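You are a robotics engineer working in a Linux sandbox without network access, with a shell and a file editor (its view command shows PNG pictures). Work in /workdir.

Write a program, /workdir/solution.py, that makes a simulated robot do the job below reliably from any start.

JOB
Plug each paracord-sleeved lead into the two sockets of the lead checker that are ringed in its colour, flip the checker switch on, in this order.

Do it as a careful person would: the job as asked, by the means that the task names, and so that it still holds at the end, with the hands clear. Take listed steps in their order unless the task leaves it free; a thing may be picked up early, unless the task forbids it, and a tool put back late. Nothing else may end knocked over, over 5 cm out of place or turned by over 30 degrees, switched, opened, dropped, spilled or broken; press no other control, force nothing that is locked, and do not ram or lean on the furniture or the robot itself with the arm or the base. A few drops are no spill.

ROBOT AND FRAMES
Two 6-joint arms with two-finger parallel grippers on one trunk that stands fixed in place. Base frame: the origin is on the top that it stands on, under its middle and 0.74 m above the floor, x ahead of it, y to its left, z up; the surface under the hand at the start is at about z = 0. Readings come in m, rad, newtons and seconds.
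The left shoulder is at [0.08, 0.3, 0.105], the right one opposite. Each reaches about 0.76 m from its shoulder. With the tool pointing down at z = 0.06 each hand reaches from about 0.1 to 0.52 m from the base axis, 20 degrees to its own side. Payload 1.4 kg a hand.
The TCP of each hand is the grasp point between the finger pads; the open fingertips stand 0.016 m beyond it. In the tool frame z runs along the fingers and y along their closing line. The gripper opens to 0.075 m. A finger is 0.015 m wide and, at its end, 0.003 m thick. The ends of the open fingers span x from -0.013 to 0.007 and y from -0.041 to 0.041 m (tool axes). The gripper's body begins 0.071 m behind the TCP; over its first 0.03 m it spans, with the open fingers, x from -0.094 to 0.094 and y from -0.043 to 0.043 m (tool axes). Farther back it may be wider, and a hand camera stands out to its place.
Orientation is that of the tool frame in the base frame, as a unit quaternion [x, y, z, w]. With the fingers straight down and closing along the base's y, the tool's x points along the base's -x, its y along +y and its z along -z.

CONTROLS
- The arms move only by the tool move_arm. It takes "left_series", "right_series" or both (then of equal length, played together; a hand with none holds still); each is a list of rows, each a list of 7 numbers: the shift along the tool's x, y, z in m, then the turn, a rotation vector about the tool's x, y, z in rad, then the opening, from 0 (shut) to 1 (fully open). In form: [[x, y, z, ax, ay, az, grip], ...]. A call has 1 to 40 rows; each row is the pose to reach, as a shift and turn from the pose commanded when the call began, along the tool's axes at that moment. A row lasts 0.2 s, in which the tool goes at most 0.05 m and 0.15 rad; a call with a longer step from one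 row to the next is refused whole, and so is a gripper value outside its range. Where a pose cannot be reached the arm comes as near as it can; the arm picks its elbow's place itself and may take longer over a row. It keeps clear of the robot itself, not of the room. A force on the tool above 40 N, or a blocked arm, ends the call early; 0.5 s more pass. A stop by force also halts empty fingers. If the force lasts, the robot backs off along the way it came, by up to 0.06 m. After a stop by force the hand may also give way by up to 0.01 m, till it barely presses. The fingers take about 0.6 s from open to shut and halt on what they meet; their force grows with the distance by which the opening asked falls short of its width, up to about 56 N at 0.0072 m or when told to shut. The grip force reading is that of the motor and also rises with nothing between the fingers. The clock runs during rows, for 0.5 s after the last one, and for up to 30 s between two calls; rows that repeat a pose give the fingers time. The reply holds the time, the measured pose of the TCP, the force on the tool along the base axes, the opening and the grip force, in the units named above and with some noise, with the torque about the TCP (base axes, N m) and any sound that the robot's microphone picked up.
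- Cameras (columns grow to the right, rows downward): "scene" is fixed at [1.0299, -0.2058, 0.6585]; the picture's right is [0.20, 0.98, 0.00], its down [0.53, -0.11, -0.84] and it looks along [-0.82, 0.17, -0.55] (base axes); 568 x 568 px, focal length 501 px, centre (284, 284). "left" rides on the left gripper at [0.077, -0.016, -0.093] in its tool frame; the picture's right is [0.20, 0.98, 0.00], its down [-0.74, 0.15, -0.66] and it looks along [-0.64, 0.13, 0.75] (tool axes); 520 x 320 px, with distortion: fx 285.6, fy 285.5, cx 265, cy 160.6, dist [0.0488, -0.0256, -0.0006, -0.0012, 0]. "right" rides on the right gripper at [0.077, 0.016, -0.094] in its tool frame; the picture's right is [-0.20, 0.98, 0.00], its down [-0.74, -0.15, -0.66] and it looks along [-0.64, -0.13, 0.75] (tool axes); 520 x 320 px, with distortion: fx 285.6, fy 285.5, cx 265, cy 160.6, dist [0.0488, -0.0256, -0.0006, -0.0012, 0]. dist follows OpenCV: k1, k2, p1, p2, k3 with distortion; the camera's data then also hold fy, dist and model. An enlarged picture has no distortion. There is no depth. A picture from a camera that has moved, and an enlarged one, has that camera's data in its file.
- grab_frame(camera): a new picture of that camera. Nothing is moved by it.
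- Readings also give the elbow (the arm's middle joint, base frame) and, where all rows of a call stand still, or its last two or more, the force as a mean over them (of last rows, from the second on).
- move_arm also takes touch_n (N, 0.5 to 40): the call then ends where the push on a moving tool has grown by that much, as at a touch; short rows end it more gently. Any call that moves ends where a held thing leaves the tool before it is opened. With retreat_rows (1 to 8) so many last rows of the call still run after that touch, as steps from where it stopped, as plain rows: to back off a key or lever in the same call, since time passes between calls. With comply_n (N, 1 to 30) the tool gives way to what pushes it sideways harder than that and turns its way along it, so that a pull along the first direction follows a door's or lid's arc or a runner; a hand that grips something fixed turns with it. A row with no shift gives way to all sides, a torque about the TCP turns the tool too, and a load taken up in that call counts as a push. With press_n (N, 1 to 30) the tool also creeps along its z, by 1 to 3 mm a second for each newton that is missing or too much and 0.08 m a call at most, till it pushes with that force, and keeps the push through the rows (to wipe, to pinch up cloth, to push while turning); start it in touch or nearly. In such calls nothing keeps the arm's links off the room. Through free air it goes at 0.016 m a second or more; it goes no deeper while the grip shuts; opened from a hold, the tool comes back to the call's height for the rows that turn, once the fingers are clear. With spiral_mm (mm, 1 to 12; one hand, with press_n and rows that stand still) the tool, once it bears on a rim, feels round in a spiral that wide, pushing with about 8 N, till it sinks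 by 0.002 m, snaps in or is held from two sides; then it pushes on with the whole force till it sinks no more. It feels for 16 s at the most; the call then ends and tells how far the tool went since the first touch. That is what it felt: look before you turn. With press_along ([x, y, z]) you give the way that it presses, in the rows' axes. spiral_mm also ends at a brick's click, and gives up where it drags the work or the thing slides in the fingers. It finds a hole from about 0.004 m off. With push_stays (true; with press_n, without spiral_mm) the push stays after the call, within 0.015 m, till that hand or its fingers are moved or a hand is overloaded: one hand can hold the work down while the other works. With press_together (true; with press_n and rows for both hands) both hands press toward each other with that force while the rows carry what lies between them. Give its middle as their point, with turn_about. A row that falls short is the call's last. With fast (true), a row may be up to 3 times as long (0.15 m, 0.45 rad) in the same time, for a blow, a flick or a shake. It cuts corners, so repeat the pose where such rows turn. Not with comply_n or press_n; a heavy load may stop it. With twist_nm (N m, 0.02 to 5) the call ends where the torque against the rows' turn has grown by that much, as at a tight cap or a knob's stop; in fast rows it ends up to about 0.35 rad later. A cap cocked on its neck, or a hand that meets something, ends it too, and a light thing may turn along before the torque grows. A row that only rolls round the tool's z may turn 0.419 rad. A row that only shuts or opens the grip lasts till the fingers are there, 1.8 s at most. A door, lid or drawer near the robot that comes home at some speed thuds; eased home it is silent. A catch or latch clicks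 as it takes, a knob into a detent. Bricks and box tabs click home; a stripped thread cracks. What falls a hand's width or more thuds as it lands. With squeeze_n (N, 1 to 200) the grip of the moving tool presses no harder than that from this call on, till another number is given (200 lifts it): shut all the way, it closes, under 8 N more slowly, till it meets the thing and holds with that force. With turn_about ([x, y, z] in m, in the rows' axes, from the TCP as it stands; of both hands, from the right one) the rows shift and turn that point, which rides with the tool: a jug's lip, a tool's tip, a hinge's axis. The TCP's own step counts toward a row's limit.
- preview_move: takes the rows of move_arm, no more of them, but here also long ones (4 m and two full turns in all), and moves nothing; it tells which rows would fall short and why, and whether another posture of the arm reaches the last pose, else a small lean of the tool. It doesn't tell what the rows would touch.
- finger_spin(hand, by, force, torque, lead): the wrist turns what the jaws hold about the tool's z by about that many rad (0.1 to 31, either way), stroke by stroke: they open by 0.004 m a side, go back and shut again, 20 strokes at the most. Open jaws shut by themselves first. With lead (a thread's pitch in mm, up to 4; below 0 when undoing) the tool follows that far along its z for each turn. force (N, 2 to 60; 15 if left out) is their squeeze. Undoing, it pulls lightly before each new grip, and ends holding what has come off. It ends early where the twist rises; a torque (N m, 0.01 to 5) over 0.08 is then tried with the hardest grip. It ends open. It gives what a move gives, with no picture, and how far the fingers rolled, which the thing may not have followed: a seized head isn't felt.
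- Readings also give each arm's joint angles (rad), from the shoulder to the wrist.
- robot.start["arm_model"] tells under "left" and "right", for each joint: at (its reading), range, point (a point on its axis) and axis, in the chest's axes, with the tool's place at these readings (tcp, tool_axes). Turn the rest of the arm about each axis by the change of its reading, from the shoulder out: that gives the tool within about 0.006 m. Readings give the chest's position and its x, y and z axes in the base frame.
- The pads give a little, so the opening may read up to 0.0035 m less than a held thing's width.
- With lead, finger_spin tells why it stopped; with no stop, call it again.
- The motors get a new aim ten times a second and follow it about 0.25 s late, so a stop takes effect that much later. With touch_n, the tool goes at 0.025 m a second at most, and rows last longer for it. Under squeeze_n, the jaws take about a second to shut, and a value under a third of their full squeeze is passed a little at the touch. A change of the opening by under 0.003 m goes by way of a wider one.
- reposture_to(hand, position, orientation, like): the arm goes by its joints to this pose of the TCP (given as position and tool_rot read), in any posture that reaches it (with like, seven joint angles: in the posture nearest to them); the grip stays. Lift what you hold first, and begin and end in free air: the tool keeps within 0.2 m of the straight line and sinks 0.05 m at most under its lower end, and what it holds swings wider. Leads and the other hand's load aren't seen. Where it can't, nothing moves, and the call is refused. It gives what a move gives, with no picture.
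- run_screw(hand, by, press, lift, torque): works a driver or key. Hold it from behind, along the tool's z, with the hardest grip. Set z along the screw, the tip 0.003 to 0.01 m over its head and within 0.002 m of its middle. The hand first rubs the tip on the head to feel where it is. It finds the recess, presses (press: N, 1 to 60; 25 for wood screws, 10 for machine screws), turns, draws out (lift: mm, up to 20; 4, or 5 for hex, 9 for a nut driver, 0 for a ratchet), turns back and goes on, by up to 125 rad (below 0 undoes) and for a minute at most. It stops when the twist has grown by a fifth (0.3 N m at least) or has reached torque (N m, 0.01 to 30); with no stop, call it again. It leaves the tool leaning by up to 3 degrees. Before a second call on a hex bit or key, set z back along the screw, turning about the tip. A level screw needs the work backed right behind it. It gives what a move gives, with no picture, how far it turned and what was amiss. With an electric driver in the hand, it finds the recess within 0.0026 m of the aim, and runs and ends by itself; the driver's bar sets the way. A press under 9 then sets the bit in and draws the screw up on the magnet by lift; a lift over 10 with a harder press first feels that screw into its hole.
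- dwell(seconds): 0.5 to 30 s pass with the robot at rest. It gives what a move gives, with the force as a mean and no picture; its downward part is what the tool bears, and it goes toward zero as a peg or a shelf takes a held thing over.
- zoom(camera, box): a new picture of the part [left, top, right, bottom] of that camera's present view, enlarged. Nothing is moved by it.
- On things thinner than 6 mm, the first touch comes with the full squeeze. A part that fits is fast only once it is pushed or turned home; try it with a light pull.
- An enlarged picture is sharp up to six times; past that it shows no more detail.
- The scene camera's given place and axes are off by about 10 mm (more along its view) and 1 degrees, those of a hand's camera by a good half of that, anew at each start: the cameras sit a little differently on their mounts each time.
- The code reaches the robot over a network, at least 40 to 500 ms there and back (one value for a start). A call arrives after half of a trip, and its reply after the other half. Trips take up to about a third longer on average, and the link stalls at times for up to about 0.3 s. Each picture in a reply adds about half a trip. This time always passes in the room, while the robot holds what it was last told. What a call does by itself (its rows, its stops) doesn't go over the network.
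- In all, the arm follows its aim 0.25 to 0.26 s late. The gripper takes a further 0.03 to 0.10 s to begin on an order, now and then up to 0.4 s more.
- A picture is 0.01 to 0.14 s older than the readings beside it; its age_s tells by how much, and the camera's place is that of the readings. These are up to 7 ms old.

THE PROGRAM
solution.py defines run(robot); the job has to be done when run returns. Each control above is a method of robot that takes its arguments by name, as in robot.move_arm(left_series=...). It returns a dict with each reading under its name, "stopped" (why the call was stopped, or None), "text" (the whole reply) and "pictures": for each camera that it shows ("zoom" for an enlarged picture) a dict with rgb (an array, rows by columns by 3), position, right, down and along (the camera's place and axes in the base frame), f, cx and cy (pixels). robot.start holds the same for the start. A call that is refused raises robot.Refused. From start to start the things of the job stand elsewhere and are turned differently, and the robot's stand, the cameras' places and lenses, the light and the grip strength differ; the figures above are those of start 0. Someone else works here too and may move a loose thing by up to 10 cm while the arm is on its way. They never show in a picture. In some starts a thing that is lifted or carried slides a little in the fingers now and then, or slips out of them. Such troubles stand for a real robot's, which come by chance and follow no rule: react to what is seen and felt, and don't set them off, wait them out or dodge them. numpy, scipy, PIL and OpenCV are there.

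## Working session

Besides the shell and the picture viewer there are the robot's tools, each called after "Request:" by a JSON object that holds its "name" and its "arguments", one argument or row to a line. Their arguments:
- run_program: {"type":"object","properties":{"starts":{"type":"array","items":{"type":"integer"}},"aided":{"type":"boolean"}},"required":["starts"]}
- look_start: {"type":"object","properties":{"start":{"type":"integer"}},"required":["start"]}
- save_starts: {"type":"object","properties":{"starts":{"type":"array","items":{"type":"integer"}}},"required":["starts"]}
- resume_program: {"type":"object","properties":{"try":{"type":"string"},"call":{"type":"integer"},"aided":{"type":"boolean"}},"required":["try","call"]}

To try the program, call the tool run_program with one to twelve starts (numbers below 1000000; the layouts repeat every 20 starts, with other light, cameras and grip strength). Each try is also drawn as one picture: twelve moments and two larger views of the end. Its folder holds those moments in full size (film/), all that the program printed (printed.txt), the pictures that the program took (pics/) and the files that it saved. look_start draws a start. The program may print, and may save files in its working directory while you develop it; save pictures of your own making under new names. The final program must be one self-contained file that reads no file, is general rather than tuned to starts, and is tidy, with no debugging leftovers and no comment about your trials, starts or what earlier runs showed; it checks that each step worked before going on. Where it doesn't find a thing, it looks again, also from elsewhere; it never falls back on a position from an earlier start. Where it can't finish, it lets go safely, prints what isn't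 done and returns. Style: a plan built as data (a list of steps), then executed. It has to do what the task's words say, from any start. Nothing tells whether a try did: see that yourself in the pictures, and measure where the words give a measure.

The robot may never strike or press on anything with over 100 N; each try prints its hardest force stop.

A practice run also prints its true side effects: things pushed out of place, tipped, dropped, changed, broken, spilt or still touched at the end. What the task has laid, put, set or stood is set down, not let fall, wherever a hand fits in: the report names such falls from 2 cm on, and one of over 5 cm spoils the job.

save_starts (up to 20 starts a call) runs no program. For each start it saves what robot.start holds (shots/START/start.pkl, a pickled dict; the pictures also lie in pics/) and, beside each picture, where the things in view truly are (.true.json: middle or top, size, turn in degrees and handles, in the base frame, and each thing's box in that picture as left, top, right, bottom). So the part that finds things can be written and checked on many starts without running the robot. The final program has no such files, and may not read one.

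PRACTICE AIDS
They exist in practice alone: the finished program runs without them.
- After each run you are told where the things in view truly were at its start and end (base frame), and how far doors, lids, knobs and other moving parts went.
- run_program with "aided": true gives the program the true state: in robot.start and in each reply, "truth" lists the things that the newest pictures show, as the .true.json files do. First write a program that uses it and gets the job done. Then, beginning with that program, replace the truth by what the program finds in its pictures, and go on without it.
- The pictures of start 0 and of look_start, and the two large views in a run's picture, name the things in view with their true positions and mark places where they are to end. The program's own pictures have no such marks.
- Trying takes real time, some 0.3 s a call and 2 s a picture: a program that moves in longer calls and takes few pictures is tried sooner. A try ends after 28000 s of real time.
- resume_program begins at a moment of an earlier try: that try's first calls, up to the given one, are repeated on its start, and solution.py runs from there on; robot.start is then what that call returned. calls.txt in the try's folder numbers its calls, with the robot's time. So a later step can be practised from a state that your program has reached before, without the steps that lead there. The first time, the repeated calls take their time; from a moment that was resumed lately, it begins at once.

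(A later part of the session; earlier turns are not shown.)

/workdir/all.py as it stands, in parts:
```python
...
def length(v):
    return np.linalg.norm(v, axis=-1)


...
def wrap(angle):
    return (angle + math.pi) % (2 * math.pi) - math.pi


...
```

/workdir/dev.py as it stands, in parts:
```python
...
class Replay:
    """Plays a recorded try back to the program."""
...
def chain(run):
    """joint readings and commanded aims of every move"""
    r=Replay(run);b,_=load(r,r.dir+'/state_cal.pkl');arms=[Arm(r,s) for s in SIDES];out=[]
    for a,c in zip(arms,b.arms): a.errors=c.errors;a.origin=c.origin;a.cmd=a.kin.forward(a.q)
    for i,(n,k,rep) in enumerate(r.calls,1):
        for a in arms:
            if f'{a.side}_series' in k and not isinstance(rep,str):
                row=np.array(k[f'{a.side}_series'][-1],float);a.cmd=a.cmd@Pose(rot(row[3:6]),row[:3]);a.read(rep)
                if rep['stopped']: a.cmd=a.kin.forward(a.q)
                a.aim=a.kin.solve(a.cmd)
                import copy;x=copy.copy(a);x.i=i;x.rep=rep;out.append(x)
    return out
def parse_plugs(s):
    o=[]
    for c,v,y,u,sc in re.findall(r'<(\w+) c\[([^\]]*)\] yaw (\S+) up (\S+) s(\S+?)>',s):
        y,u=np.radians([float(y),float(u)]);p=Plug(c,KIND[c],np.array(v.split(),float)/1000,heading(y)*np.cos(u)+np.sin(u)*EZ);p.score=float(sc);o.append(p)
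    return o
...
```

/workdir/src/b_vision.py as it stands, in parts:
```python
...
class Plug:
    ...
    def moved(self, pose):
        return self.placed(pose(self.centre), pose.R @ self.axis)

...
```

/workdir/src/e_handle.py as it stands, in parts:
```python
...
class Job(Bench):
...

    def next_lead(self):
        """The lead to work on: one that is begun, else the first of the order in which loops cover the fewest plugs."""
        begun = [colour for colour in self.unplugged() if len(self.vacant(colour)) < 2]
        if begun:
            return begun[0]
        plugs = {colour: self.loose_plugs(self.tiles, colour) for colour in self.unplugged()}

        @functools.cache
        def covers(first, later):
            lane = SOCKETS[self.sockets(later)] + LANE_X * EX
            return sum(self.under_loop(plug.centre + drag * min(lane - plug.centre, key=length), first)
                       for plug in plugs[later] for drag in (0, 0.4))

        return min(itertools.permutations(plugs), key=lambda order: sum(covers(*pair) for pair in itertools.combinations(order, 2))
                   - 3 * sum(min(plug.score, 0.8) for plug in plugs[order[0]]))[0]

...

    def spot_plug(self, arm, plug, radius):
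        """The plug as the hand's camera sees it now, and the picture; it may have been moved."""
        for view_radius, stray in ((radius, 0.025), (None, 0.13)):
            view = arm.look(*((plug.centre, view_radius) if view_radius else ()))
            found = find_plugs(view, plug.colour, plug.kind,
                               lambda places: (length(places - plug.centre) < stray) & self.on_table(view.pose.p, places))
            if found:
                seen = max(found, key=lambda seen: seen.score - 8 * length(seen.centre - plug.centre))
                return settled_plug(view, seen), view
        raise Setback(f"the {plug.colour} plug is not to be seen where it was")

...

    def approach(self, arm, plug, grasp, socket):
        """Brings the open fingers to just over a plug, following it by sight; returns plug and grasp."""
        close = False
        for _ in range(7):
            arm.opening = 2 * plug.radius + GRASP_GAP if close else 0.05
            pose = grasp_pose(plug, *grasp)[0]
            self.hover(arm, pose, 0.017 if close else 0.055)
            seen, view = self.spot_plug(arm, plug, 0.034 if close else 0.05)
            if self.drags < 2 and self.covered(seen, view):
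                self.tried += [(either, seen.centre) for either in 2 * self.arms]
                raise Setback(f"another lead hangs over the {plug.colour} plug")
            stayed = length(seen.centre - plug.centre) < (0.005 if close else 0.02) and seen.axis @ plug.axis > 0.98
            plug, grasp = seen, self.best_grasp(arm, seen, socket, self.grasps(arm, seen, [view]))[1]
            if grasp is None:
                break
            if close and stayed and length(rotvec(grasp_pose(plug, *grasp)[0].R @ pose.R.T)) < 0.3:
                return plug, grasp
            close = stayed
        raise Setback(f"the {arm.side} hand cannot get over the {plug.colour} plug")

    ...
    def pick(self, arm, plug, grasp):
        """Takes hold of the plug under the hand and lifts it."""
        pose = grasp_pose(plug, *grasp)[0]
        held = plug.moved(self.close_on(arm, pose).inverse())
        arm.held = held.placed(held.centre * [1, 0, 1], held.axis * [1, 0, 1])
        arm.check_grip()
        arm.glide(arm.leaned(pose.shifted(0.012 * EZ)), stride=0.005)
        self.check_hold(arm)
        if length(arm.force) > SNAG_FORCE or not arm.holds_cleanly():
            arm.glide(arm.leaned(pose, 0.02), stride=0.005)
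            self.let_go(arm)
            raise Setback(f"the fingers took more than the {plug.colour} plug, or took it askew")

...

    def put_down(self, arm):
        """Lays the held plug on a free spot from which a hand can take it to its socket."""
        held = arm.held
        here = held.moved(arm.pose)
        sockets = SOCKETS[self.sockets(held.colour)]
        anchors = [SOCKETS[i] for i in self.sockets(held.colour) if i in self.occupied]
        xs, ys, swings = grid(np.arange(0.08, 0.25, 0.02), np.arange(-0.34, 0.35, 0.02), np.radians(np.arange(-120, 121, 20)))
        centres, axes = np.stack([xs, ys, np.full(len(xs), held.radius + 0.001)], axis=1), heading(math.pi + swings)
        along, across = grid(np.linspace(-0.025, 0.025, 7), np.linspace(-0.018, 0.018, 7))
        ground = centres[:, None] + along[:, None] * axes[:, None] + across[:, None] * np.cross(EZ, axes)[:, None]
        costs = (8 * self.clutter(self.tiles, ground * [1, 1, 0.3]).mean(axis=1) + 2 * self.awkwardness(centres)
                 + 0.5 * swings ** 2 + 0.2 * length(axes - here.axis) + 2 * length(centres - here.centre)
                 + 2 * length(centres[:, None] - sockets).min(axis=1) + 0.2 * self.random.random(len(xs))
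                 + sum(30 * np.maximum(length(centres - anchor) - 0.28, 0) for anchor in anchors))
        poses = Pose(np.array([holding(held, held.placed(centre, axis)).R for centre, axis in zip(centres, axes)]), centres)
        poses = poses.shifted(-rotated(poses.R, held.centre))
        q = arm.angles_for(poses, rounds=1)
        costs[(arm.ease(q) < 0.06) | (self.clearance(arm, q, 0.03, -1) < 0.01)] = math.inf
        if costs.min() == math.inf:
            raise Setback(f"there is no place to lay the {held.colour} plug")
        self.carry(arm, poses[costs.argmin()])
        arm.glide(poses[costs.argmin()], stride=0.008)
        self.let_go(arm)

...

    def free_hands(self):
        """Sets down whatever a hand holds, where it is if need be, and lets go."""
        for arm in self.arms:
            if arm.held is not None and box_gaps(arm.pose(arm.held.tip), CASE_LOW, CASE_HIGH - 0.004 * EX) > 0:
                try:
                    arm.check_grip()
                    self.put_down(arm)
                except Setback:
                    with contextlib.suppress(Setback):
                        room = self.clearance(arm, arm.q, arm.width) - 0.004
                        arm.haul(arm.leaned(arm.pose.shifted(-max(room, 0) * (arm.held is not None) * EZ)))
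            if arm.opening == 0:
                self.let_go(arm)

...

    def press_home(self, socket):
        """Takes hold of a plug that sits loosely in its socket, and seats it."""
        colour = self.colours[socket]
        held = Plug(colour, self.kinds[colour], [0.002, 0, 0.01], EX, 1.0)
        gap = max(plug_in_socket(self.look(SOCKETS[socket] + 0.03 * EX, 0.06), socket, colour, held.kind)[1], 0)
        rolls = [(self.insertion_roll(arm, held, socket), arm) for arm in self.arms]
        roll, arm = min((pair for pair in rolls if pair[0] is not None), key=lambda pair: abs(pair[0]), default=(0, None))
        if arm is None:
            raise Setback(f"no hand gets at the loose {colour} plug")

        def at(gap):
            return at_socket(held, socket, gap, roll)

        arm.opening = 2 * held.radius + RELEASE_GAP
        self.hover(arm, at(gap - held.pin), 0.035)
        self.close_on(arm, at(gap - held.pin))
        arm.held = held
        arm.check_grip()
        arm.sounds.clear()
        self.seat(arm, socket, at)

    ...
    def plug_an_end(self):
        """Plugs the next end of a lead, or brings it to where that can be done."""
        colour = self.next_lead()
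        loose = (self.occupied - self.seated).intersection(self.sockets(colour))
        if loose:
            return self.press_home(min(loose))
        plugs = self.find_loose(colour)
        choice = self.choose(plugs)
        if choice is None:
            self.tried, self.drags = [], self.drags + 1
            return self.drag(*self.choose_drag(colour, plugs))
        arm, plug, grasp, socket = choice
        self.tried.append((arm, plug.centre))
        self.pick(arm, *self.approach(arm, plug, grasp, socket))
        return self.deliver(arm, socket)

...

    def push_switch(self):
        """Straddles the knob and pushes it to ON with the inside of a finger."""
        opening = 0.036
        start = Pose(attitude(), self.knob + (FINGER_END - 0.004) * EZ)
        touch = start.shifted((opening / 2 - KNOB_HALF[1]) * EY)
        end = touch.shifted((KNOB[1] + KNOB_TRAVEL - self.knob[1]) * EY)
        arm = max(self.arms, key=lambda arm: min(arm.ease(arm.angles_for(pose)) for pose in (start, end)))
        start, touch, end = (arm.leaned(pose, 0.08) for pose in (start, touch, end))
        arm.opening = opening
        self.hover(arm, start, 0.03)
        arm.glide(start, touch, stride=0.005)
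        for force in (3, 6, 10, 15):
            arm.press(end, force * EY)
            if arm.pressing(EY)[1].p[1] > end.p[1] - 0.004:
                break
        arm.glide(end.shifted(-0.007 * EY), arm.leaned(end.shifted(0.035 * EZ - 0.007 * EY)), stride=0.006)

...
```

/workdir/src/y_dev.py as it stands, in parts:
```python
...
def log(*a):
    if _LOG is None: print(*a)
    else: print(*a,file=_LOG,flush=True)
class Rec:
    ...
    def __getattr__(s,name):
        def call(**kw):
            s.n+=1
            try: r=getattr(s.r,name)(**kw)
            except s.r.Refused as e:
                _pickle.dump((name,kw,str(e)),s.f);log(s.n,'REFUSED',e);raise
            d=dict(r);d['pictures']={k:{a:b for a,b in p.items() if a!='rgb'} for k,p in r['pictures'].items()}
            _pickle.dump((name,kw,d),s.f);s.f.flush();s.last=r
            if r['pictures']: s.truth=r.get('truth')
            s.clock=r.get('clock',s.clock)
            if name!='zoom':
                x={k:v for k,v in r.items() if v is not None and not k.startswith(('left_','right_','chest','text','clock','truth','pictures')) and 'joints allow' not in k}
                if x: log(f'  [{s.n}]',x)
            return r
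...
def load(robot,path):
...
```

Request:
{"name": "run_program", "arguments": {
  "starts": [1,2,3,4,5,6,7,8],
  "aided": true
}}

```text
start 1: the program ran to its end; ended at 785 s after 558 calls; force stops 0; side effects: none; picture: runs/011_start1/film.png
truly, at the start (base frame, m): yellow lead middle [0.504, 0.265, 0.003]; yellow plug middle [0.406, 0.179, 0.008], turned 121.0 degrees; yellow plug middle [0.383, 0.216, 0.008], turned 121.0 degrees; teal lead middle [0.373, 0.263, 0.003]; teal plug middle [0.251, 0.233, 0.006], turned 75.0 degrees; teal plug middle [0.262, 0.276, 0.006], turned 75.0 degrees; red lead middle [0.289, -0.427, 0.003]; red plug middle [0.168, -0.374, 0.008], turned 57.0 degrees; red plug middle [0.193, -0.338, 0.008], turned 57.0 degrees; purple lead middle [0.457, 0.125, 0.003]; purple plug middle [0.467, -0.002, 0.008], turned -178.0 degrees; purple plug middle [0.423, -0.004, 0.008], turned -178.0 degrees; green lead middle [0.535, -0.257, 0.003]; green plug middle [0.42, -0.301, 0.006], turned 101.0 degrees; green plug middle [0.412, -0.258, 0.006], turned 101.0 degrees; checker switch middle [0.225, -0.013, 0.079], slid to 0.0 (shut 0.0, open 0.018)
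truly, at the end (base frame, m): yellow lead middle [0.343, -0.09, 0.026]; yellow plug middle [0.256, 0.033, 0.034], turned 89.0 degrees; yellow plug middle [0.255, -0.211, 0.034], turned 91.0 degrees; teal lead middle [0.33, -0.018, 0.037]; teal plug middle [0.263, 0.14, 0.034], turned 88.0 degrees; teal plug middle [0.263, -0.174, 0.034], turned 91.0 degrees; red lead middle [0.33, 0.004, 0.029]; red plug middle [0.255, -0.139, 0.034], turned 91.0 degrees; red plug middle [0.255, 0.105, 0.034], turned 89.0 degrees; purple lead middle [0.381, -0.054, 0.016]; purple plug middle [0.255, -0.103, 0.034], turned 90.0 degrees; purple plug middle [0.255, -0.003, 0.034], turned 90.0 degrees; green lead middle [0.365, 0.006, 0.019]; green plug middle [0.263, 0.068, 0.034], turned 88.0 degrees; green plug middle [0.263, -0.067, 0.034], turned 91.0 degrees; checker switch middle [0.225, 0.005, 0.079], slid to 0.018 (shut 0.0, open 0.018)
truly, parts that move: checker switch slides from 0 (shut) to 18 (open) mm: 0 at the start, 0 to 18 on the way, 18 at the end
All leads are plugged and the checker is on.

start 2: the program ran to its end; ended at 954 s after 664 calls; force stops 1, the hardest at 62 N; side effects: lt yellow lead is still touched; lt teal lead is still touched; picture: runs/011_start2/film.png
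truly, at the start (base frame, m): yellow lead middle [0.371, 0.379, 0.006]; yellow plug middle [0.252, 0.322, 0.008], turned 108.0 degrees; yellow plug middle [0.242, 0.364, 0.008], turned 105.0 degrees; teal lead middle [0.452, 0.383, 0.003]; teal plug middle [0.334, 0.412, 0.006], turned 66.0 degrees; teal plug middle [0.35, 0.453, 0.006], turned 66.0 degrees; red lead middle [0.413, -0.247, 0.003]; red plug middle [0.315, -0.335, 0.008], turned 122.0 degrees; red plug middle [0.292, -0.298, 0.008], turned 122.0 degrees; purple lead middle [0.403, 0.137, 0.003]; purple plug middle [0.459, 0.019, 0.008], turned -164.0 degrees; purple plug middle [0.417, 0.007, 0.008], turned -164.0 degrees; green lead middle [0.525, -0.053, 0.003]; green plug middle [0.435, -0.137, 0.006], turned 123.0 degrees; green plug middle [0.411, -0.1, 0.006], turned 123.0 degrees; checker switch middle [0.275, 0.087, 0.079], slid to 0.0 (shut 0.0, open 0.018)
truly, at the end (base frame, m): yellow lead middle [0.371, -0.006, 0.025]; yellow plug middle [0.305, -0.111, 0.033], turned 87.0 degrees; yellow plug middle [0.306, 0.133, 0.034], turned 89.0 degrees; teal lead middle [0.45, -0.08, 0.027]; teal plug middle [0.367, -0.11, 0.007], turned 114.0 degrees; teal plug middle [0.314, -0.075, 0.034], turned 90.0 degrees; red lead middle [0.422, -0.259, 0.003]; red plug middle [0.316, -0.341, 0.008], turned 114.0 degrees; red plug middle [0.282, -0.241, 0.008], turned 90.0 degrees; purple lead middle [0.431, 0.046, 0.015]; purple plug middle [0.305, -0.003, 0.034], turned 90.0 degrees; purple plug middle [0.305, 0.097, 0.034], turned 90.0 degrees; green lead middle [0.416, 0.107, 0.021]; green plug middle [0.313, 0.169, 0.034], turned 89.0 degrees; green plug middle [0.313, 0.033, 0.034], turned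 91.0 degrees; checker switch middle [0.275, 0.087, 0.079], slid to 0.0 (shut 0.0, open 0.018)
truly, parts that move: checker switch slides from 0 (shut) to 18 (open) mm: 0 at the start, 0 to 0 on the way, 0 at the end
Could not plug lead 4 of 5: the left hand has no clear way.
Not done: plug lead 4 of 5; plug lead 5 of 5; switch the checker on.
Leads not plugged: red, teal

start 3: the program ran to its end; ended at 787 s after 505 calls; force stops 0; side effects: none; picture: runs/011_start3/film.png
truly, at the start (base frame, m): yellow lead middle [0.487, 0.047, 0.007]; yellow plug middle [0.363, 0.087, 0.007], turned 64.0 degrees; yellow plug middle [0.383, 0.127, 0.008], turned 61.0 degrees; teal lead middle [0.403, 0.242, 0.003]; teal plug middle [0.287, 0.202, 0.006], turned 99.0 degrees; teal plug middle [0.28, 0.246, 0.006], turned 99.0 degrees; red lead middle [0.439, -0.429, 0.005]; red plug middle [0.305, -0.44, 0.008], turned 85.0 degrees; red plug middle [0.317, -0.41, 0.008], turned 97.0 degrees; purple lead middle [0.504, 0.032, 0.005]; purple plug middle [0.502, -0.099, 0.007], turned 171.0 degrees; purple plug middle [0.46, -0.09, 0.007], turned 166.0 degrees; green lead middle [0.391, -0.362, 0.005]; green plug middle [0.279, -0.32, 0.006], turned 57.0 degrees; green plug middle [0.294, -0.283, 0.006], turned 60.0 degrees; checker switch middle [0.225, -0.013, 0.079], slid to 0.0 (shut 0.0, open 0.018)
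truly, at the end (base frame, m): yellow lead middle [0.302, -0.115, 0.02]; yellow plug middle [0.255, 0.033, 0.034], turned 89.0 degrees; yellow plug middle [0.255, -0.211, 0.034], turned 90.0 degrees; teal lead middle [0.339, -0.016, 0.025]; teal plug middle [0.263, 0.14, 0.034], turned 89.0 degrees; teal plug middle [0.263, -0.174, 0.034], turned 92.0 degrees; red lead middle [0.344, 0.0, 0.035]; red plug middle [0.255, 0.105, 0.034], turned 90.0 degrees; red plug middle [0.255, -0.139, 0.034], turned 91.0 degrees; purple lead middle [0.381, -0.053, 0.014]; purple plug middle [0.255, -0.103, 0.034], turned 90.0 degrees; purple plug middle [0.255, -0.003, 0.034], turned 90.0 degrees; green lead middle [0.355, 0.014, 0.023]; green plug middle [0.263, 0.069, 0.034], turned 89.0 degrees; green plug middle [0.263, -0.067, 0.034], turned 91.0 degrees; checker switch middle [0.225, 0.005, 0.079], slid to 0.018 (shut 0.0, open 0.018)
truly, parts that move: checker switch slides from 0 (shut) to 18 (open) mm: 0 at the start, 0 to 18 on the way, 18 at the end
All leads are plugged and the checker is on.

start 4: the program ran to its end; ended at 695 s after 505 calls; force stops 0; side effects: none; picture: runs/011_start4/film.png
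truly, at the start (base frame, m): yellow lead middle [0.325, 0.194, 0.003]; yellow plug middle [0.198, 0.223, 0.008], turned 67.0 degrees; yellow plug middle [0.215, 0.264, 0.008], turned 67.0 degrees; teal lead middle [0.498, 0.278, 0.003]; teal plug middle [0.378, 0.307, 0.006], turned 67.0 degrees; teal plug middle [0.396, 0.347, 0.006], turned 67.0 degrees; red lead middle [0.353, -0.366, 0.003]; red plug middle [0.239, -0.432, 0.008], turned 111.0 degrees; red plug middle [0.224, -0.391, 0.008], turned 111.0 degrees; purple lead middle [0.478, 0.021, 0.003]; purple plug middle [0.435, -0.102, 0.008], turned 151.0 degrees; purple plug middle [0.396, -0.081, 0.008], turned 151.0 degrees; green lead middle [0.441, -0.189, 0.003]; green plug middle [0.338, -0.256, 0.006], turned 113.0 degrees; green plug middle [0.321, -0.216, 0.006], turned 113.0 degrees; checker switch middle [0.225, -0.013, 0.079], slid to 0.0 (shut 0.0, open 0.018)
truly, at the end (base frame, m): yellow lead middle [0.342, -0.089, 0.025]; yellow plug middle [0.255, 0.033, 0.034], turned 89.0 degrees; yellow plug middle [0.255, -0.211, 0.034], turned 91.0 degrees; teal lead middle [0.339, -0.017, 0.035]; teal plug middle [0.263, 0.14, 0.034], turned 88.0 degrees; teal plug middle [0.263, -0.175, 0.034], turned 91.0 degrees; red lead middle [0.333, 0.0, 0.028]; red plug middle [0.255, -0.139, 0.034], turned 91.0 degrees; red plug middle [0.256, 0.105, 0.034], turned 89.0 degrees; purple lead middle [0.38, -0.045, 0.016]; purple plug middle [0.255, -0.103, 0.034], turned 90.0 degrees; purple plug middle [0.255, -0.003, 0.034], turned 90.0 degrees; green lead middle [0.364, 0.002, 0.019]; green plug middle [0.263, 0.069, 0.034], turned 89.0 degrees; green plug middle [0.263, -0.067, 0.034], turned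 90.0 degrees; checker switch middle [0.225, 0.005, 0.079], slid to 0.018 (shut 0.0, open 0.018)
truly, parts that move: checker switch slides from 0 (shut) to 18 (open) mm: 0 at the start, 0 to 18 on the way, 18 at the end
All leads are plugged and the checker is on.

start 5: the program ran to its end; ended at 755 s after 519 calls; force stops 0; side effects: none; picture: runs/011_start5/film.png
truly, at the start (base frame, m): yellow lead middle [0.315, 0.374, 0.007]; yellow plug middle [0.197, 0.321, 0.008], turned 105.0 degrees; yellow plug middle [0.186, 0.363, 0.008], turned 105.0 degrees; teal lead middle [0.434, 0.312, 0.003]; teal plug middle [0.32, 0.358, 0.006], turned 58.0 degrees; teal plug middle [0.343, 0.395, 0.006], turned 58.0 degrees; red lead middle [0.35, -0.335, 0.003]; red plug middle [0.242, -0.41, 0.008], turned 115.0 degrees; red plug middle [0.223, -0.37, 0.008], turned 115.0 degrees; purple lead middle [0.296, -0.034, 0.003]; purple plug middle [0.37, -0.135, 0.008], turned -143.0 degrees; purple plug middle [0.335, -0.161, 0.008], turned -143.0 degrees; green lead middle [0.366, -0.255, 0.003]; green plug middle [0.249, -0.296, 0.006], turned 99.0 degrees; green plug middle [0.242, -0.253, 0.006], turned 99.0 degrees; checker switch middle [0.225, 0.037, 0.079], slid to 0.0 (shut 0.0, open 0.018)
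truly, at the end (base frame, m): yellow lead middle [0.311, -0.051, 0.028]; yellow plug middle [0.255, -0.161, 0.034], turned 90.0 degrees; yellow plug middle [0.255, 0.083, 0.034], turned 89.0 degrees; teal lead middle [0.341, 0.029, 0.026]; teal plug middle [0.263, 0.19, 0.034], turned 88.0 degrees; teal plug middle [0.263, -0.124, 0.034], turned 91.0 degrees; red lead middle [0.322, 0.042, 0.024]; red plug middle [0.255, -0.089, 0.034], turned 91.0 degrees; red plug middle [0.255, 0.155, 0.034], turned 90.0 degrees; purple lead middle [0.327, 0.045, 0.019]; purple plug middle [0.255, -0.053, 0.034], turned 90.0 degrees; purple plug middle [0.255, 0.047, 0.034], turned 90.0 degrees; green lead middle [0.299, 0.084, 0.023]; green plug middle [0.263, -0.016, 0.034], turned 91.0 degrees; green plug middle [0.263, 0.119, 0.034], turned 90.0 degrees; checker switch middle [0.225, 0.055, 0.079], slid to 0.018 (shut 0.0, open 0.018)
truly, parts that move: checker switch slides from 0 (shut) to 18 (open) mm: 0 at the start, 0 to 18 on the way, 18 at the end
All leads are plugged and the checker is on.

start 6: the program ran to its end; ended at 2099 s after 1334 calls; force stops 0; side effects: none; picture: runs/011_start6/film.png
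truly, at the start (base frame, m): yellow lead middle [0.527, 0.129, 0.003]; yellow plug middle [0.397, 0.116, 0.008], turned 86.0 degrees; yellow plug middle [0.4, 0.16, 0.008], turned 86.0 degrees; teal lead middle [0.391, 0.304, 0.003]; teal plug middle [0.269, 0.289, 0.006], turned 87.0 degrees; teal plug middle [0.271, 0.332, 0.006], turned 87.0 degrees; red lead middle [0.304, -0.363, 0.003]; red plug middle [0.186, -0.419, 0.008], turned 106.0 degrees; red plug middle [0.174, -0.377, 0.008], turned 106.0 degrees; purple lead middle [0.579, -0.031, 0.002]; purple plug middle [0.516, -0.146, 0.007], turned 141.0 degrees; purple plug middle [0.482, -0.118, 0.007], turned 141.0 degrees; green lead middle [0.434, -0.238, 0.003]; green plug middle [0.323, -0.291, 0.006], turned 105.0 degrees; green plug middle [0.311, -0.248, 0.006], turned 105.0 degrees; checker switch middle [0.225, -0.013, 0.079], slid to 0.0 (shut 0.0, open 0.018)
truly, at the end (base frame, m): yellow lead middle [0.343, -0.089, 0.025]; yellow plug middle [0.255, 0.033, 0.034], turned 89.0 degrees; yellow plug middle [0.255, -0.211, 0.034], turned 91.0 degrees; teal lead middle [0.338, -0.018, 0.045]; teal plug middle [0.263, 0.14, 0.034], turned 88.0 degrees; teal plug middle [0.263, -0.174, 0.034], turned 92.0 degrees; red lead middle [0.33, -0.008, 0.034]; red plug middle [0.255, -0.139, 0.034], turned 91.0 degrees; red plug middle [0.255, 0.105, 0.034], turned 89.0 degrees; purple lead middle [0.379, -0.044, 0.023]; purple plug middle [0.255, -0.103, 0.034], turned 90.0 degrees; purple plug middle [0.255, -0.003, 0.034], turned 90.0 degrees; green lead middle [0.352, -0.013, 0.026]; green plug middle [0.263, 0.069, 0.034], turned 89.0 degrees; green plug middle [0.263, -0.067, 0.034], turned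 91.0 degrees; checker switch middle [0.225, 0.005, 0.079], slid to 0.018 (shut 0.0, open 0.018)
truly, parts that move: checker switch slides from 0 (shut) to 18 (open) mm: 0 at the start, 0 to 18 on the way, 18 at the end
All leads are plugged and the checker is on.

start 7: the program ran to its end; ended at 949 s after 606 calls; force stops 0; side effects: none; picture: runs/011_start7/film.png
truly, at the start (base frame, m): yellow lead middle [0.482, 0.318, 0.004]; yellow plug middle [0.359, 0.276, 0.008], turned 100.0 degrees; yellow plug middle [0.352, 0.319, 0.008], turned 99.0 degrees; teal lead middle [0.368, 0.271, 0.003]; teal plug middle [0.245, 0.274, 0.006], turned 78.0 degrees; teal plug middle [0.254, 0.317, 0.006], turned 79.0 degrees; red lead middle [0.538, -0.35, 0.003]; red plug middle [0.411, -0.383, 0.008], turned 95.0 degrees; red plug middle [0.407, -0.339, 0.008], turned 95.0 degrees; purple lead middle [0.404, 0.119, 0.003]; purple plug middle [0.478, 0.011, 0.008], turned -155.0 degrees; purple plug middle [0.439, -0.007, 0.008], turned -155.0 degrees; green lead middle [0.513, -0.238, 0.003]; green plug middle [0.397, -0.196, 0.006], turned 60.0 degrees; green plug middle [0.419, -0.158, 0.006], turned 60.0 degrees; checker switch middle [0.225, 0.037, 0.079], slid to 0.0 (shut 0.0, open 0.018)
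truly, at the end (base frame, m): yellow lead middle [0.343, -0.039, 0.027]; yellow plug middle [0.255, 0.083, 0.034], turned 89.0 degrees; yellow plug middle [0.255, -0.161, 0.034], turned 91.0 degrees; teal lead middle [0.338, 0.033, 0.036]; teal plug middle [0.263, 0.19, 0.034], turned 88.0 degrees; teal plug middle [0.263, -0.124, 0.034], turned 92.0 degrees; red lead middle [0.328, 0.047, 0.031]; red plug middle [0.256, -0.089, 0.034], turned 91.0 degrees; red plug middle [0.255, 0.155, 0.034], turned -103.0 degrees; purple lead middle [0.38, 0.003, 0.016]; purple plug middle [0.255, -0.053, 0.034], turned 90.0 degrees; purple plug middle [0.255, 0.047, 0.034], turned 90.0 degrees; green lead middle [0.364, 0.053, 0.019]; green plug middle [0.263, 0.119, 0.034], turned 89.0 degrees; green plug middle [0.263, -0.017, 0.034], turned 90.0 degrees; checker switch middle [0.225, 0.055, 0.079], slid to 0.018 (shut 0.0, open 0.018)
truly, parts that move: checker switch slides from 0 (shut) to 18 (open) mm: 0 at the start, 0 to 18 on the way, 18 at the end
All leads are plugged and the checker is on.

start 8: the program ran to its end; ended at 929 s after 554 calls; force stops 0; side effects: none; picture: runs/011_start8/film.png
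truly, at the start (base frame, m): yellow lead middle [0.526, 0.259, 0.003]; yellow plug middle [0.421, 0.181, 0.008], turned 117.0 degrees; yellow plug middle [0.402, 0.22, 0.008], turned 117.0 degrees; teal lead middle [0.406, 0.357, 0.003]; teal plug middle [0.299, 0.296, 0.006], turned 109.0 degrees; teal plug middle [0.285, 0.338, 0.006], turned 109.0 degrees; red lead middle [0.461, -0.465, 0.006]; red plug middle [0.336, -0.424, 0.008], turned 63.0 degrees; red plug middle [0.357, -0.384, 0.007], turned 62.0 degrees; purple lead middle [0.44, -0.06, 0.003]; purple plug middle [0.471, -0.187, 0.008], turned -176.0 degrees; purple plug middle [0.427, -0.19, 0.008], turned -176.0 degrees; green lead middle [0.351, -0.433, 0.003]; green plug middle [0.24, -0.379, 0.006], turned 54.0 degrees; checker switch middle [0.225, -0.013, 0.079], slid to 0.0 (shut 0.0, open 0.018)
truly, at the end (base frame, m): yellow lead middle [0.345, -0.108, 0.02]; yellow plug middle [0.255, 0.033, 0.034], turned 90.0 degrees; yellow plug middle [0.255, -0.211, 0.034], turned 90.0 degrees; teal lead middle [0.339, -0.016, 0.034]; teal plug middle [0.263, 0.14, 0.034], turned 88.0 degrees; teal plug middle [0.263, -0.174, 0.034], turned 92.0 degrees; red lead middle [0.327, 0.008, 0.025]; red plug middle [0.255, 0.105, 0.034], turned 90.0 degrees; red plug middle [0.255, -0.139, 0.034], turned 91.0 degrees; purple lead middle [0.381, -0.058, 0.019]; purple plug middle [0.255, -0.103, 0.034], turned 90.0 degrees; purple plug middle [0.255, -0.003, 0.034], turned 90.0 degrees; green lead middle [0.307, 0.018, 0.028]; green plug middle [0.263, -0.067, 0.034], turned 90.0 degrees; green plug middle [0.264, 0.069, 0.034], turned -92.0 degrees; checker switch middle [0.225, 0.005, 0.079], slid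 to 0.018 (shut 0.0, open 0.018)
truly, parts that move: checker switch slides from 0 (shut) to 18 (open) mm: 0 at the start, 0 to 18 on the way, 18 at the end
All leads are plugged and the checker is on.
```

```bash
cd /workdir; cp -r src old/src4; cat > lg.py <<'E'
import sys,re,glob
# lg.py run [lo hi] : compact log; without range only a summary and the troubles
def sh(s):
    s=re.sub(r'\[\s+','[',s);s=re.sub(r'\s+',' ',s);s=s.replace(' ]',']').replace('. ',' ').replace('.]',']').replace('-> None ','').replace(' yaw ',' y').replace(' up ',' u');return s
for f in sorted(glob.glob(f'/workdir/runs/{sys.argv[1]}/log.txt')):
    full=len(sys.argv)>3;lo,hi=(int(sys.argv[2]),int(sys.argv[3])) if full else (0,1e9)
    out=[f.split('/')[-2]+':'];n=0;feels=[];last=None
    for l in open(f):
        m=re.match(r'(\d+)-(\d+) (t\d+ )?(\w+)(.*)',l)
        if m: n=int(m[2])
        if not lo<=n<=hi: continue
        if not m:
            if l.startswith('real'): out.append(' real %.0f'%float(l.split()[1]))
            elif "{'heard': 'snap'}" not in l and 'SAVED' not in l: out.append(' {'+sh(l)[:150]+'}')
            continue
        name,rest=m[4],m[5];res=rest.split('->')[-1]
        if name=='feel':
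            if not feels or n-feels[-1][0]>1: feels.append((n,res))
            else: feels[-1]=(n,feels[-1][1])
            continue
        if 'SETBACK' in rest:
            t=rest.split('SETBACK')[1][:70]
            if last!=(n,t): out.append(f' !{n} {name}:'+t.replace(' the ',' ')+';')
            last=(n,t)
            if name=='insert': feels=[]
            continue
        if name=='insert': out.append(f' x{len(feels)}');feels=[]
        elif not full:
            if name=='choose':
                k=re.search(r'\((.), <(\w).*(\d)\)',res);out.append(' |'+(''.join(k.groups()) if k else 'none'))
            elif name in('put_down','drag','press_home','push_switch','anchor'): out.append(f' {n}:{name}')
        elif name=='choose': out.append(f'\n{n} {m[3]}'+sh(res))
        elif name=='check_hold': out.append(f' |{n} h'+sh(re.sub(r'<\w+ c','',res.replace('None',''))))
        elif name in('spot_plug',): out.append(f' |{n} see'+sh(re.sub(r'<\w+ c','',res)).replace(', view',''))
        elif name in('approach',): out.append(' g'+sh(res.split('>,')[-1]))
        elif name not in('find_loose','pick','seat','deliver','let_go','free_hands','next_lead'): out.append(f' |{n} {name}'+sh(rest)[:150])
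    print(''.join(out))
E
python3 lg.py '011*' | cut -c1-2500
```

```text
011_start1: |Rp5 x1 |Rp3 x1 |Rg4 x1 |Rg7 x2 |Ly6 x1 |Ly0 x1 |Rr2 x1 |Rr8 x1 |Lt9 x1 |Lt1 !484 insert: teal plug did not find its socket; 499:put_down |Lt1 x3 { [552] {'heard': 'click'} } 553:push_switch real 840
011_start2: |Rp5 x1 |Lp3 x1 |Rg4 x1 |Rg7 x1 |Ly6 x1 |Ly0 !309 insert: yellow plug did not find its socket; 318:put_down |Ry0 x4 |Lt1 x1 |none !406 choose_drag: neither a teal plug nor its cord lies where a hand can take it; |none 422:drag { [423] {'stopped': 'stopped in row 11 (right hand): the force on the tool passed its limit at 62 N (the readings are from after the stop); the command} !423 survey: right arm stopped early (stopped in row 11 (right hand): forc; { [424] {'stops so far': '1, the hardest at 62 N'} } { [425] {'stops so far': '1, the hardest at 62 N'} } 425:anchor |none { [426] {'stops so far': '1, the hardest at 62 N'} } !427 drag: teal cord is not to be seen where it was; { [428] {'stops so far': '1, the hardest at 62 N'} } |Rt9 { [433] {'stops so far': '1, the hardest at 62 N'} } { [435] {'stops so far': '1, the hardest at 62 N'} } !437 spot_plug: teal plug is not to be seen where it was; { [438] {'stops so far': '1, the hardest at 62 N'} } |Rt9 { [443] {'stops so far': '1, the hardest at 62 N'} } { [445] {'stops so far': '1, the hardest at 62 N'} } !447 spot_plug: teal plug is not to be seen where it was; { [448] {'stops so far': '1, the hardest at 62 N'} } |none { [453] {'stops so far': '1, the hardest at 62 N'} } { [455] {'stops so far': '1, the hardest at 62 N'} } { [456] {'stops so far': '1, the hardest at 62 N'} } { [457] {'stops so far': '1, the hardest at 62 N'} } { [458] {'stops so far': '1, the hardest at 62 N'} } { [459] {'stops so far': '1, the hardest at 62 N'}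 } { [460] {'stops so far': '1, the hardest at 62 N'} } { [461] {'stops so far': '1, the hardest at 62 N'} } { [462] {'stops so far': '1, the hardest at 62 N'} } { [463] {'stops so far': '1, the hardest at 62 N'} } { [464] {'stops so far': '1, the hardest at 62 N'} } 464:drag { [465] {'stops so far': '1, the hardest at 62 N'} } |Rt9 { [470] {'stops so far': '1, the hardest at 62 N'} } { [472] {'stops so far': '1, the hardest at 62 N'} } { [474] {'stops so far': '1, the hardest at 62 N'} } { [476] {'stops so far': '1, the hardest at 62 N'} } { [478] {'stops so far': '1, the hardest at 62 N'} } { [479] {'stops so far': '1, the hardest at 62 N'} } { [480] {'stops so far': '1, the hardest at 62 N'} } !481 deliver: teal plug needs another grip; { [482] {'stops so far': '1, the hardest at 62 N'} } { [483] {'stops so far': '1, the hardest at 62 N'} } { [484] {'stops so far': '1, the hardest at 62 N'} } { [485] {'stops so far': '1, the hardest at 62 N'} } { [486] {'stops so far'
011_start3: |Rp5 x1 |Rp3 x1 |Ly6 x1 |Ly0 x1 |Rg4 x1 |Rg7 x1 |Rr2 x1 |Rr8 x3 |Lt9 x1 |Lt1 x8 { [499] {'heard': 'click'} } 500:push_switch real 765
011_start4: |Lp5 x1 |Rp3 x1 |Rg4 x1 |Rg7 x1 |Ly6 x1 |Ly0 x1 |Rr2 x1 |Rr8 x1 |Lt9 x1 |Lt1 x2 { [499] {'heard': 'click'} } 500:push_switch real 686
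011_start5: |Rp3 x1 |Rp5 !120 spot_plug: purple plug is not to be seen where it was; |Lp5 x1 |Rg4 x1 |Rg7 x1 |Ly6 x1 |Ly0 x1 |Rr2 x1 |Rr8 x1 |Lt9 x1 |Lt1 x2 { [513] {'heard': 'click'} } 514:push_switch real 699
011_start6: |Rp5 x1 |Rp3 x1 |Rg4 x1 |Rg7 x4 |Ly6 x1 |Ly0 x1 |Rr2 x3 |Rr8 x8 |Lt9 x1 |Lt1 !494 insert: teal plug did not find its socket; 509:put_down |Lt1 !564 insert: teal plug did not find its socket; 581:put_down |Lt1 !642 insert: teal plug did not find its socket; 657:put_down |Lt1 !706 insert: teal plug did not find its socket; 721:put_down |Lt1 !770 insert: teal plug did not find its socket; 787:put_down |Lt1 !841 insert: teal plug did not find its socket; 856:put_down |Lt1 !905 insert: teal plug did not find its socket; 921:put_down |Lt1 !933 pick: left fingers came down on something; |none !943 drag: fingers did not close on teal cord alone; |Lt1 !996 insert: teal plug did not find its socket; 1011:put_down |Lt1 !1060 insert: teal plug did not find its socket; 1076:put_down |Lt1 !1125 insert: teal plug did not find its socket; 1142:put_down |Lt1 !1154 pick: left fingers came down on something; |Lt1 !1166 pick: left fingers came down on something; |none !1176 drag: fingers did not close on teal cord alone; |Lt1 !1228 insert: teal plug did not find its socket; 1243:put_down |Lt1 !1259 pick: left fingers came down on something; |Rt1 x4 { [1328] {'heard': 'click'} } 1329:push_switch real 2723
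011_start7: |Rp5 x1 |Rp3 x1 |Rg4 x1 |Rg7 x1 |Ly6 x2 |Ly0 x2 |Rr2 x1 |Rr8 !409 insert: red plug did not find its socket; 426:put_down |Rr8 x2 |Lt9 x1 |none 539:drag |Lt1 x5 { [600] {'heard': 'click'} } 601:push_switch real 990
011_start8: |Rp5 x1 |Rp3 x1 |Rg4 x3 |Rg7 !241 insert: green plug did not find its socket; 248:put_down |Lg7 x1 |Rr2 x3 |Rr8 x1 |Ly6 x1 |Ly0 x1 |Lt9 x1 |Lt1 x1 { [548] {'heard': 'click'} } 549:push_switch real 915
```

```bash
cd /workdir; sed -i "s/and 'joints allow' not in k}/and 'joints allow' not in k and 'so far' not in k}/" src/y_dev.py; sed -i "s/and 'SAVED' not in l:/and 'SAVED' not in l and \"{'stops so\" not in l:/" lg.py
cat > t24.py <<'E'
from dev import *
for run in sys.argv[1:]:
  r=Replay(run);b,_=load(r,r.dir+'/state_cal.pkl');ch={a.i:a for a in chain(run)}
  sw=[t for t in r.start['truth'] if 'switch' in t['name']][0]['centre'];org=np.array([sw[0]+.0253,sw[1]-.022,0])
  print(run);cur=None;feels=[]
  for l in open(r.dir+'/log.txt'):
    m=re.match(r'(\d+)-(\d+) (t\d+ )?(\w+)\((.)',l)
    if not m: continue
    n=int(m[2])
    if m[4]=='check_hold' and m[3]:
        h=parse_plugs(l)[-1];a=ch[n-1];p=h.moved(a.pose);T=[t for t in r.calls[n-1][2]['truth'] if t['name']==h.colour+' plug']
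        mid=p.centre+p.axis*(p.pin-0.01)/2
        t=min(T,key=lambda t:length(np.array(t['centre'])-org-mid)) if T else None
        cur=f"{n} {m[5]} {h.colour[0]} "+(f"err {((np.array(t['centre'])-org-mid)*1000).round(1)} yaw {np.degrees(wrap(np.radians(t['yaw']+90)-p.yaw)):.1f}" if t else '')+f" h {(h.centre*1000).round(1)} u{np.degrees(h.axis[2]):.0f} s{h.score}";feels=[]
    if m[4]=='feel' and (not feels or n-feels[-1][0]>1): feels.append([n,re.sub(r'\s+',' ',l.split(', [')[-1][:-3])])
    elif m[4]=='feel': feels[-1][0]=n
    if m[4]=='insert': print(cur,'S'+l.split(', ')[1],'roll',l.split(', ')[2].split(')')[0],'FAIL' if 'SETBACK' in l else f'x{len(feels)}',feels[-1][1] if feels else '')
E
python3 t24.py 011_start6 011_start3 011_start7 011_start8 011_start1 | grep -vE "^\S+ R p"; python3 -c "
from dev import *
r=Replay('011_start6');print([t for t in r.start['truth'] if 'plug' in t['name']][0])"
```

```text
011_start6
164 R g err [-0.6  0.3  0.4] yaw 0.5 h [ 0.6 -0.  11.8] u-0 s0.67 S4 roll 0 x1 -4.3 0.1 -0.9
203 R g err [-0.2  0.2 -0.1] yaw 0.8 h [ 1.5 -0.  11.3] u-1 s0.65 S7 roll 0 x4 -5.3 -0.3 -0.2
242 L y err [-1.  -0.7  0.5] yaw -0.4 h [ 1.3  0.1 11.5] u-0 s0.67 S6 roll 0 x1 -8.4 0.5 -0.2
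287 L y err [-0.1  0.9  1. ] yaw -5.9 h [ 1.  -0.  11.2] u-1 s0.72 S0 roll -0.419 x1 -10.3 -0.4 0.2
332 R r err [-1.2 -0.5 -0.5] yaw -0.2 h [-0.1  0.1  9.8] u-2 s0.61 S2 roll 0 x3 -11.2 -0.1 0.7
377 R r err [ 0.1 -0.1  0.7] yaw -0.3 h [ 1.5 -0.  10.1] u-1 s0.63 S8 roll 0.0524 x8 -11.7 -0.6 0.5
429 L t err [-0.8 -0.9  0.4] yaw -0.6 h [ 2.3 -0.1 12.8] u-1 s0.75 S9 roll 0 x1 -5.2 -0.1 0.2
473 L t err [0.3 0.6 0.6] yaw -3.6 h [ 1.5  0.  12.8] u-1 s0.71 S1 roll -0.262 FAIL -1.3 1.9 -1. 
543 L t err [-2.5  3.2  2.6] yaw -11.0 h [ 0.8  0.6 13.3] u19 s0.58 S1 roll -0.524 FAIL -0.1 1.7 -1.2
621 L t err [-3.8  1.8  2. ] yaw -33.7 h [ 0.3  0.4 12.6] u15 s0.47 S1 roll -0.471 FAIL  0.8 -0.1 0.1
685 L t err [-2.3  2.6  1.5] yaw -60.1 h [ 0.9  0.4 13.1] u18 s0.5 S1 roll -0.524 FAIL -0. 0.7 -1.8
749 L t err [-2.5  4.1  2.8] yaw -53.8 h [ 1.2  0.7 14.2] u23 s0.85 S1 roll -0.628 FAIL -1.5 0.5 -0.6
820 L t err [-2.4  1.6 -0.6] yaw -56.8 h [ 1.4 -0.1 13.9] u3 s0.68 S1 roll -0.314 FAIL -0.2 0.9 -1.5
884 L t err [-3.8  2.6  2.8] yaw -16.5 h [-0.3  0.5 13.2] u13 s0.5 S1 roll -0.419 FAIL  1.5 -0.1 -1. 
974 L t err [-2.6  1.4  2.3] yaw -51.8 h [ 2.3  0.1 14.1] u5 s0.68 S1 roll -0.314 FAIL  0.3 -0.4 -1.1
1039 L t err [-2.6  1.3 -0.3] yaw -25.9 h [ 2.7 -0.1 13.4] u3 s0.58 S1 roll -0.314 FAIL -0.7 0.1 -0.2
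1104 L t err [-2.   2.1  1.2] yaw -30.0 h [ 3.3  0.1 14.4] u6 s0.67 S1 roll -0.367 FAIL -0.6 -2.1 0. 
1207 L t err [-1.3  3.7  3. ] yaw -55.2 h [ 2.3  0.6 15.2] u23 s0.89 S1 roll -0.628 FAIL -1.6 -1. 2. 
1289 R t err [-1.1  2.1  1.7] yaw -6.8 h [ 4.1 -0.1 13.6] u18 s0.85 S1 roll 0.0524 x4 -5. 0. -0.8
011_start3
164 L y err [-0.4  0.6  0.2] yaw -0.5 h [ 2.6  0.1 11.5] u1 s0.7 S6 roll 0 x1 -10.9 0. 0.3
209 L y err [ 0.4  1.8 -0.2] yaw -3.8 h [ 1.7 -0.  10. ] u-1 s0.68 S0 roll -0.419 x1 -9.5 -0.8 0.4
253 R g err [-1.4 -0.2 -0.4] yaw 0.2 h [ 1.5 -0.  11.9] u-1 s0.68 S4 roll 0 x1 -5.7 0.9 -0.2
295 R g err [-0.5 -0.1  0.6] yaw 0.1 h [ 1.9 -0.  12.2] u-1 s0.68 S7 roll 0 x1 -5.7 0.6 -0.1
332 R r err [-0.3  0.5 -1.4] yaw 0.6 h [ 0.6 -0.1 12. ] u7 s0.58 S2 roll 0 x1 -9.8 0.8 1.3
375 R r err [ 0.3  0.5 -0.2] yaw 2.8 h [ 3.1 -0.  12.2] u-3 s0.65 S8 roll 0 x3 -10. -0.4 2.1
419 L t err [-0.6 -0.3  0.5] yaw 0.0 h [ 1.8 -0.1 12. ] u-0 s0.69 S9 roll 0 x1 -5.3 -0.4 -0.4
461 L t err [0.6 0.3 0.4] yaw -5.0 h [ 0.6  0.  12.1] u-0 s0.72 S1 roll -0.209 x8 -5.2 -1. 0.1
011_start7
174 R g err [-1.6  0.3  0. ] yaw 0.5 h [ 2.3 -0.1 12. ] u-1 s0.64 S4 roll 0 x1 -5.3 0.3 0.1
213 R g err [ 1.4 -0.5 -0.1] yaw 2.6 h [ 2.6 -0.2 12.5] u-1 s0.46 S7 roll 0.0524 x1 -6.8 0.1 -0.2
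250 L y err [1.3 0.1 0.1] yaw -1.0 h [ 0.5 -0.2 13. ] u-0 s0.62 S6 roll 0 x2 -11.4 0.1 1.9
299 L y err [ 0.2  0.3 -0.7] yaw -2.7 h [ 0.8 -0.1 11.7] u-2 s0.68 S0 roll -0.209 x2 -12.2 0.2 1.5
344 R r err [-0.  -0.5 -0.1] yaw -0.4 h [ 0.8 -0.1 11. ] u-2 s0.64 S2 roll 0 x1 -11.3 0.4 1.4
388 R r err [ 1.5 -0.9 -0.5] yaw 1.0 h [ 1.2 -0.2 11.2] u-2 s0.64 S8 roll 0.157 FAIL -2.2 -3.5 -2. 
453 R r err [ 1.  -0.5 -0.5] yaw 147.4 h [ 2.2 -0.2 10.1] u2 s0.59 S8 roll 0.209 x2 -10.8 0.4 0.6
495 L t err [ 0.5 -0.6  0.4] yaw 0.3 h [ 1.7 -0.1 10.8] u-2 s0.64 S9 roll 0 x1 -5.6 -0.3 0.7
568 L t err [ 0.7 -0.1 -0.5] yaw -2.7 h [ 1.2 -0.  11.6] u-1 s0.63 S1 roll -0.0524 x5 -7.1 0.6 0.4
011_start8
176 R g err [-0.5  0.1 -0.3] yaw 0.0 h [ 1.6 -0.  11. ] u-0 s0.7 S4 roll 0 x3 -6. 0.3 -0.8
220 R g err [ 1.4 -1.  -1.2] yaw -175.2 h [-3.5  0.2 13.3] u-3 s0.71 S7 roll 0 FAIL -2.1 -3.3 -1.1
269 L g err [-0.1 -1.5  0.1] yaw -176.9 h [ 2.1  0.3 12. ] u19 s0.62 S7 roll -0.0524 x1 -4.7 0.9 -1.5
306 R r err [-0.5  0.  -1.5] yaw 0.4 h [ 1.4 -0.  11. ] u1 s0.68 S2 roll 0 x3 -10.3 0. 1.5
351 R r err [0.1 0.2 0.8] yaw 1.7 h [ 1.1 -0.2 10.1] u-0 s0.68 S8 roll 0.0524 x1 -10.6 -0.1 0. 
388 L y err [-0.6 -0.8  0.6] yaw -0.6 h [ 1.1  0.2 11. ] u-0 s0.69 S6 roll 0 x1 -6.2 0.8 -0.3
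436 L y err [-0.7  0.6 -0.5] yaw -2.6 h [ 0.4  0.2 12. ] u-1 s0.7 S0 roll -0.419 x1 -10.8 -0.1 1.7
478 L t err [-0.2 -0.5  0.8] yaw -0.9 h [ 0.4  0.2 14.2] u-1 s0.65 S9 roll 0 x1 -4.6 0.2 -0.5
522 L t err [-0.6  0.2 -1. ] yaw -5.5 h [ 1.3  0.2 12.8] u-1 s0.67 S1 roll -0.262 x1 -4.9 -0. 1.2
011_start1
173 R g err [-1.  -0.4  0.3] yaw 0.8 h [ 1.2 -0.  12.1] u-2 s0.62 S4 roll 0 x1 -7.1 0.1 -0.4
212 R g err [-0.9 -0.3  0.7] yaw 1.9 h [ 0.9 -0.1 13. ] u-1 s0.62 S7 roll 0 x2 -6.1 -0.6 -0.1
248 L y err [-0.4 -0.6 -0. ] yaw -0.4 h [ 1.4 -0.1 10.5] u-2 s0.62 S6 roll 0 x1 -11.4 0.1 0.9
291 L y err [0.  0.3 1.1] yaw -2.9 h [ 0.2  0.1 11.1] u-2 s0.67 S0 roll -0.419 x1 -11.1 -0.1 0.3
335 R r err [ 0.6  0.2 -0.1] yaw 0.1 h [ 0.  -0.  12.1] u12 s0.63 S2 roll 0 x1 -8.4 -0. 0.1
380 R r err [-0.7 -0.5  0.3] yaw -1.1 h [ 2.2 -0.1 10.7] u-1 s0.67 S8 roll 0.0524 x1 -10.4 -0.5 0.2
420 L t err [0.3 0.  0.1] yaw -0.6 h [ 1.5 -0.  12.2] u-1 s0.69 S9 roll 0 x1 -5.6 0.2 0.1
463 L t err [1.1 0.3 0.6] yaw -3.6 h [ 1.   0.  13.6] u-1 s0.69 S1 roll -0.262 FAIL -1.4 2. -0.4
524 L t err [ 0.5 -0.1  1. ] yaw 2.7 h [ 1.7  0.1 13.5] u-0 s0.62 S1 roll -0.262 x3 -4.4 -0.6 -0.7
{'name': 'yellow plug', 'centre': [0.397, 0.116, 0.008], 'size': [0.015, 0.015, 0.07], 'yaw': 86.0, 'tilt': 90, 'foot_top_z': [0.0, 0.015]}
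```

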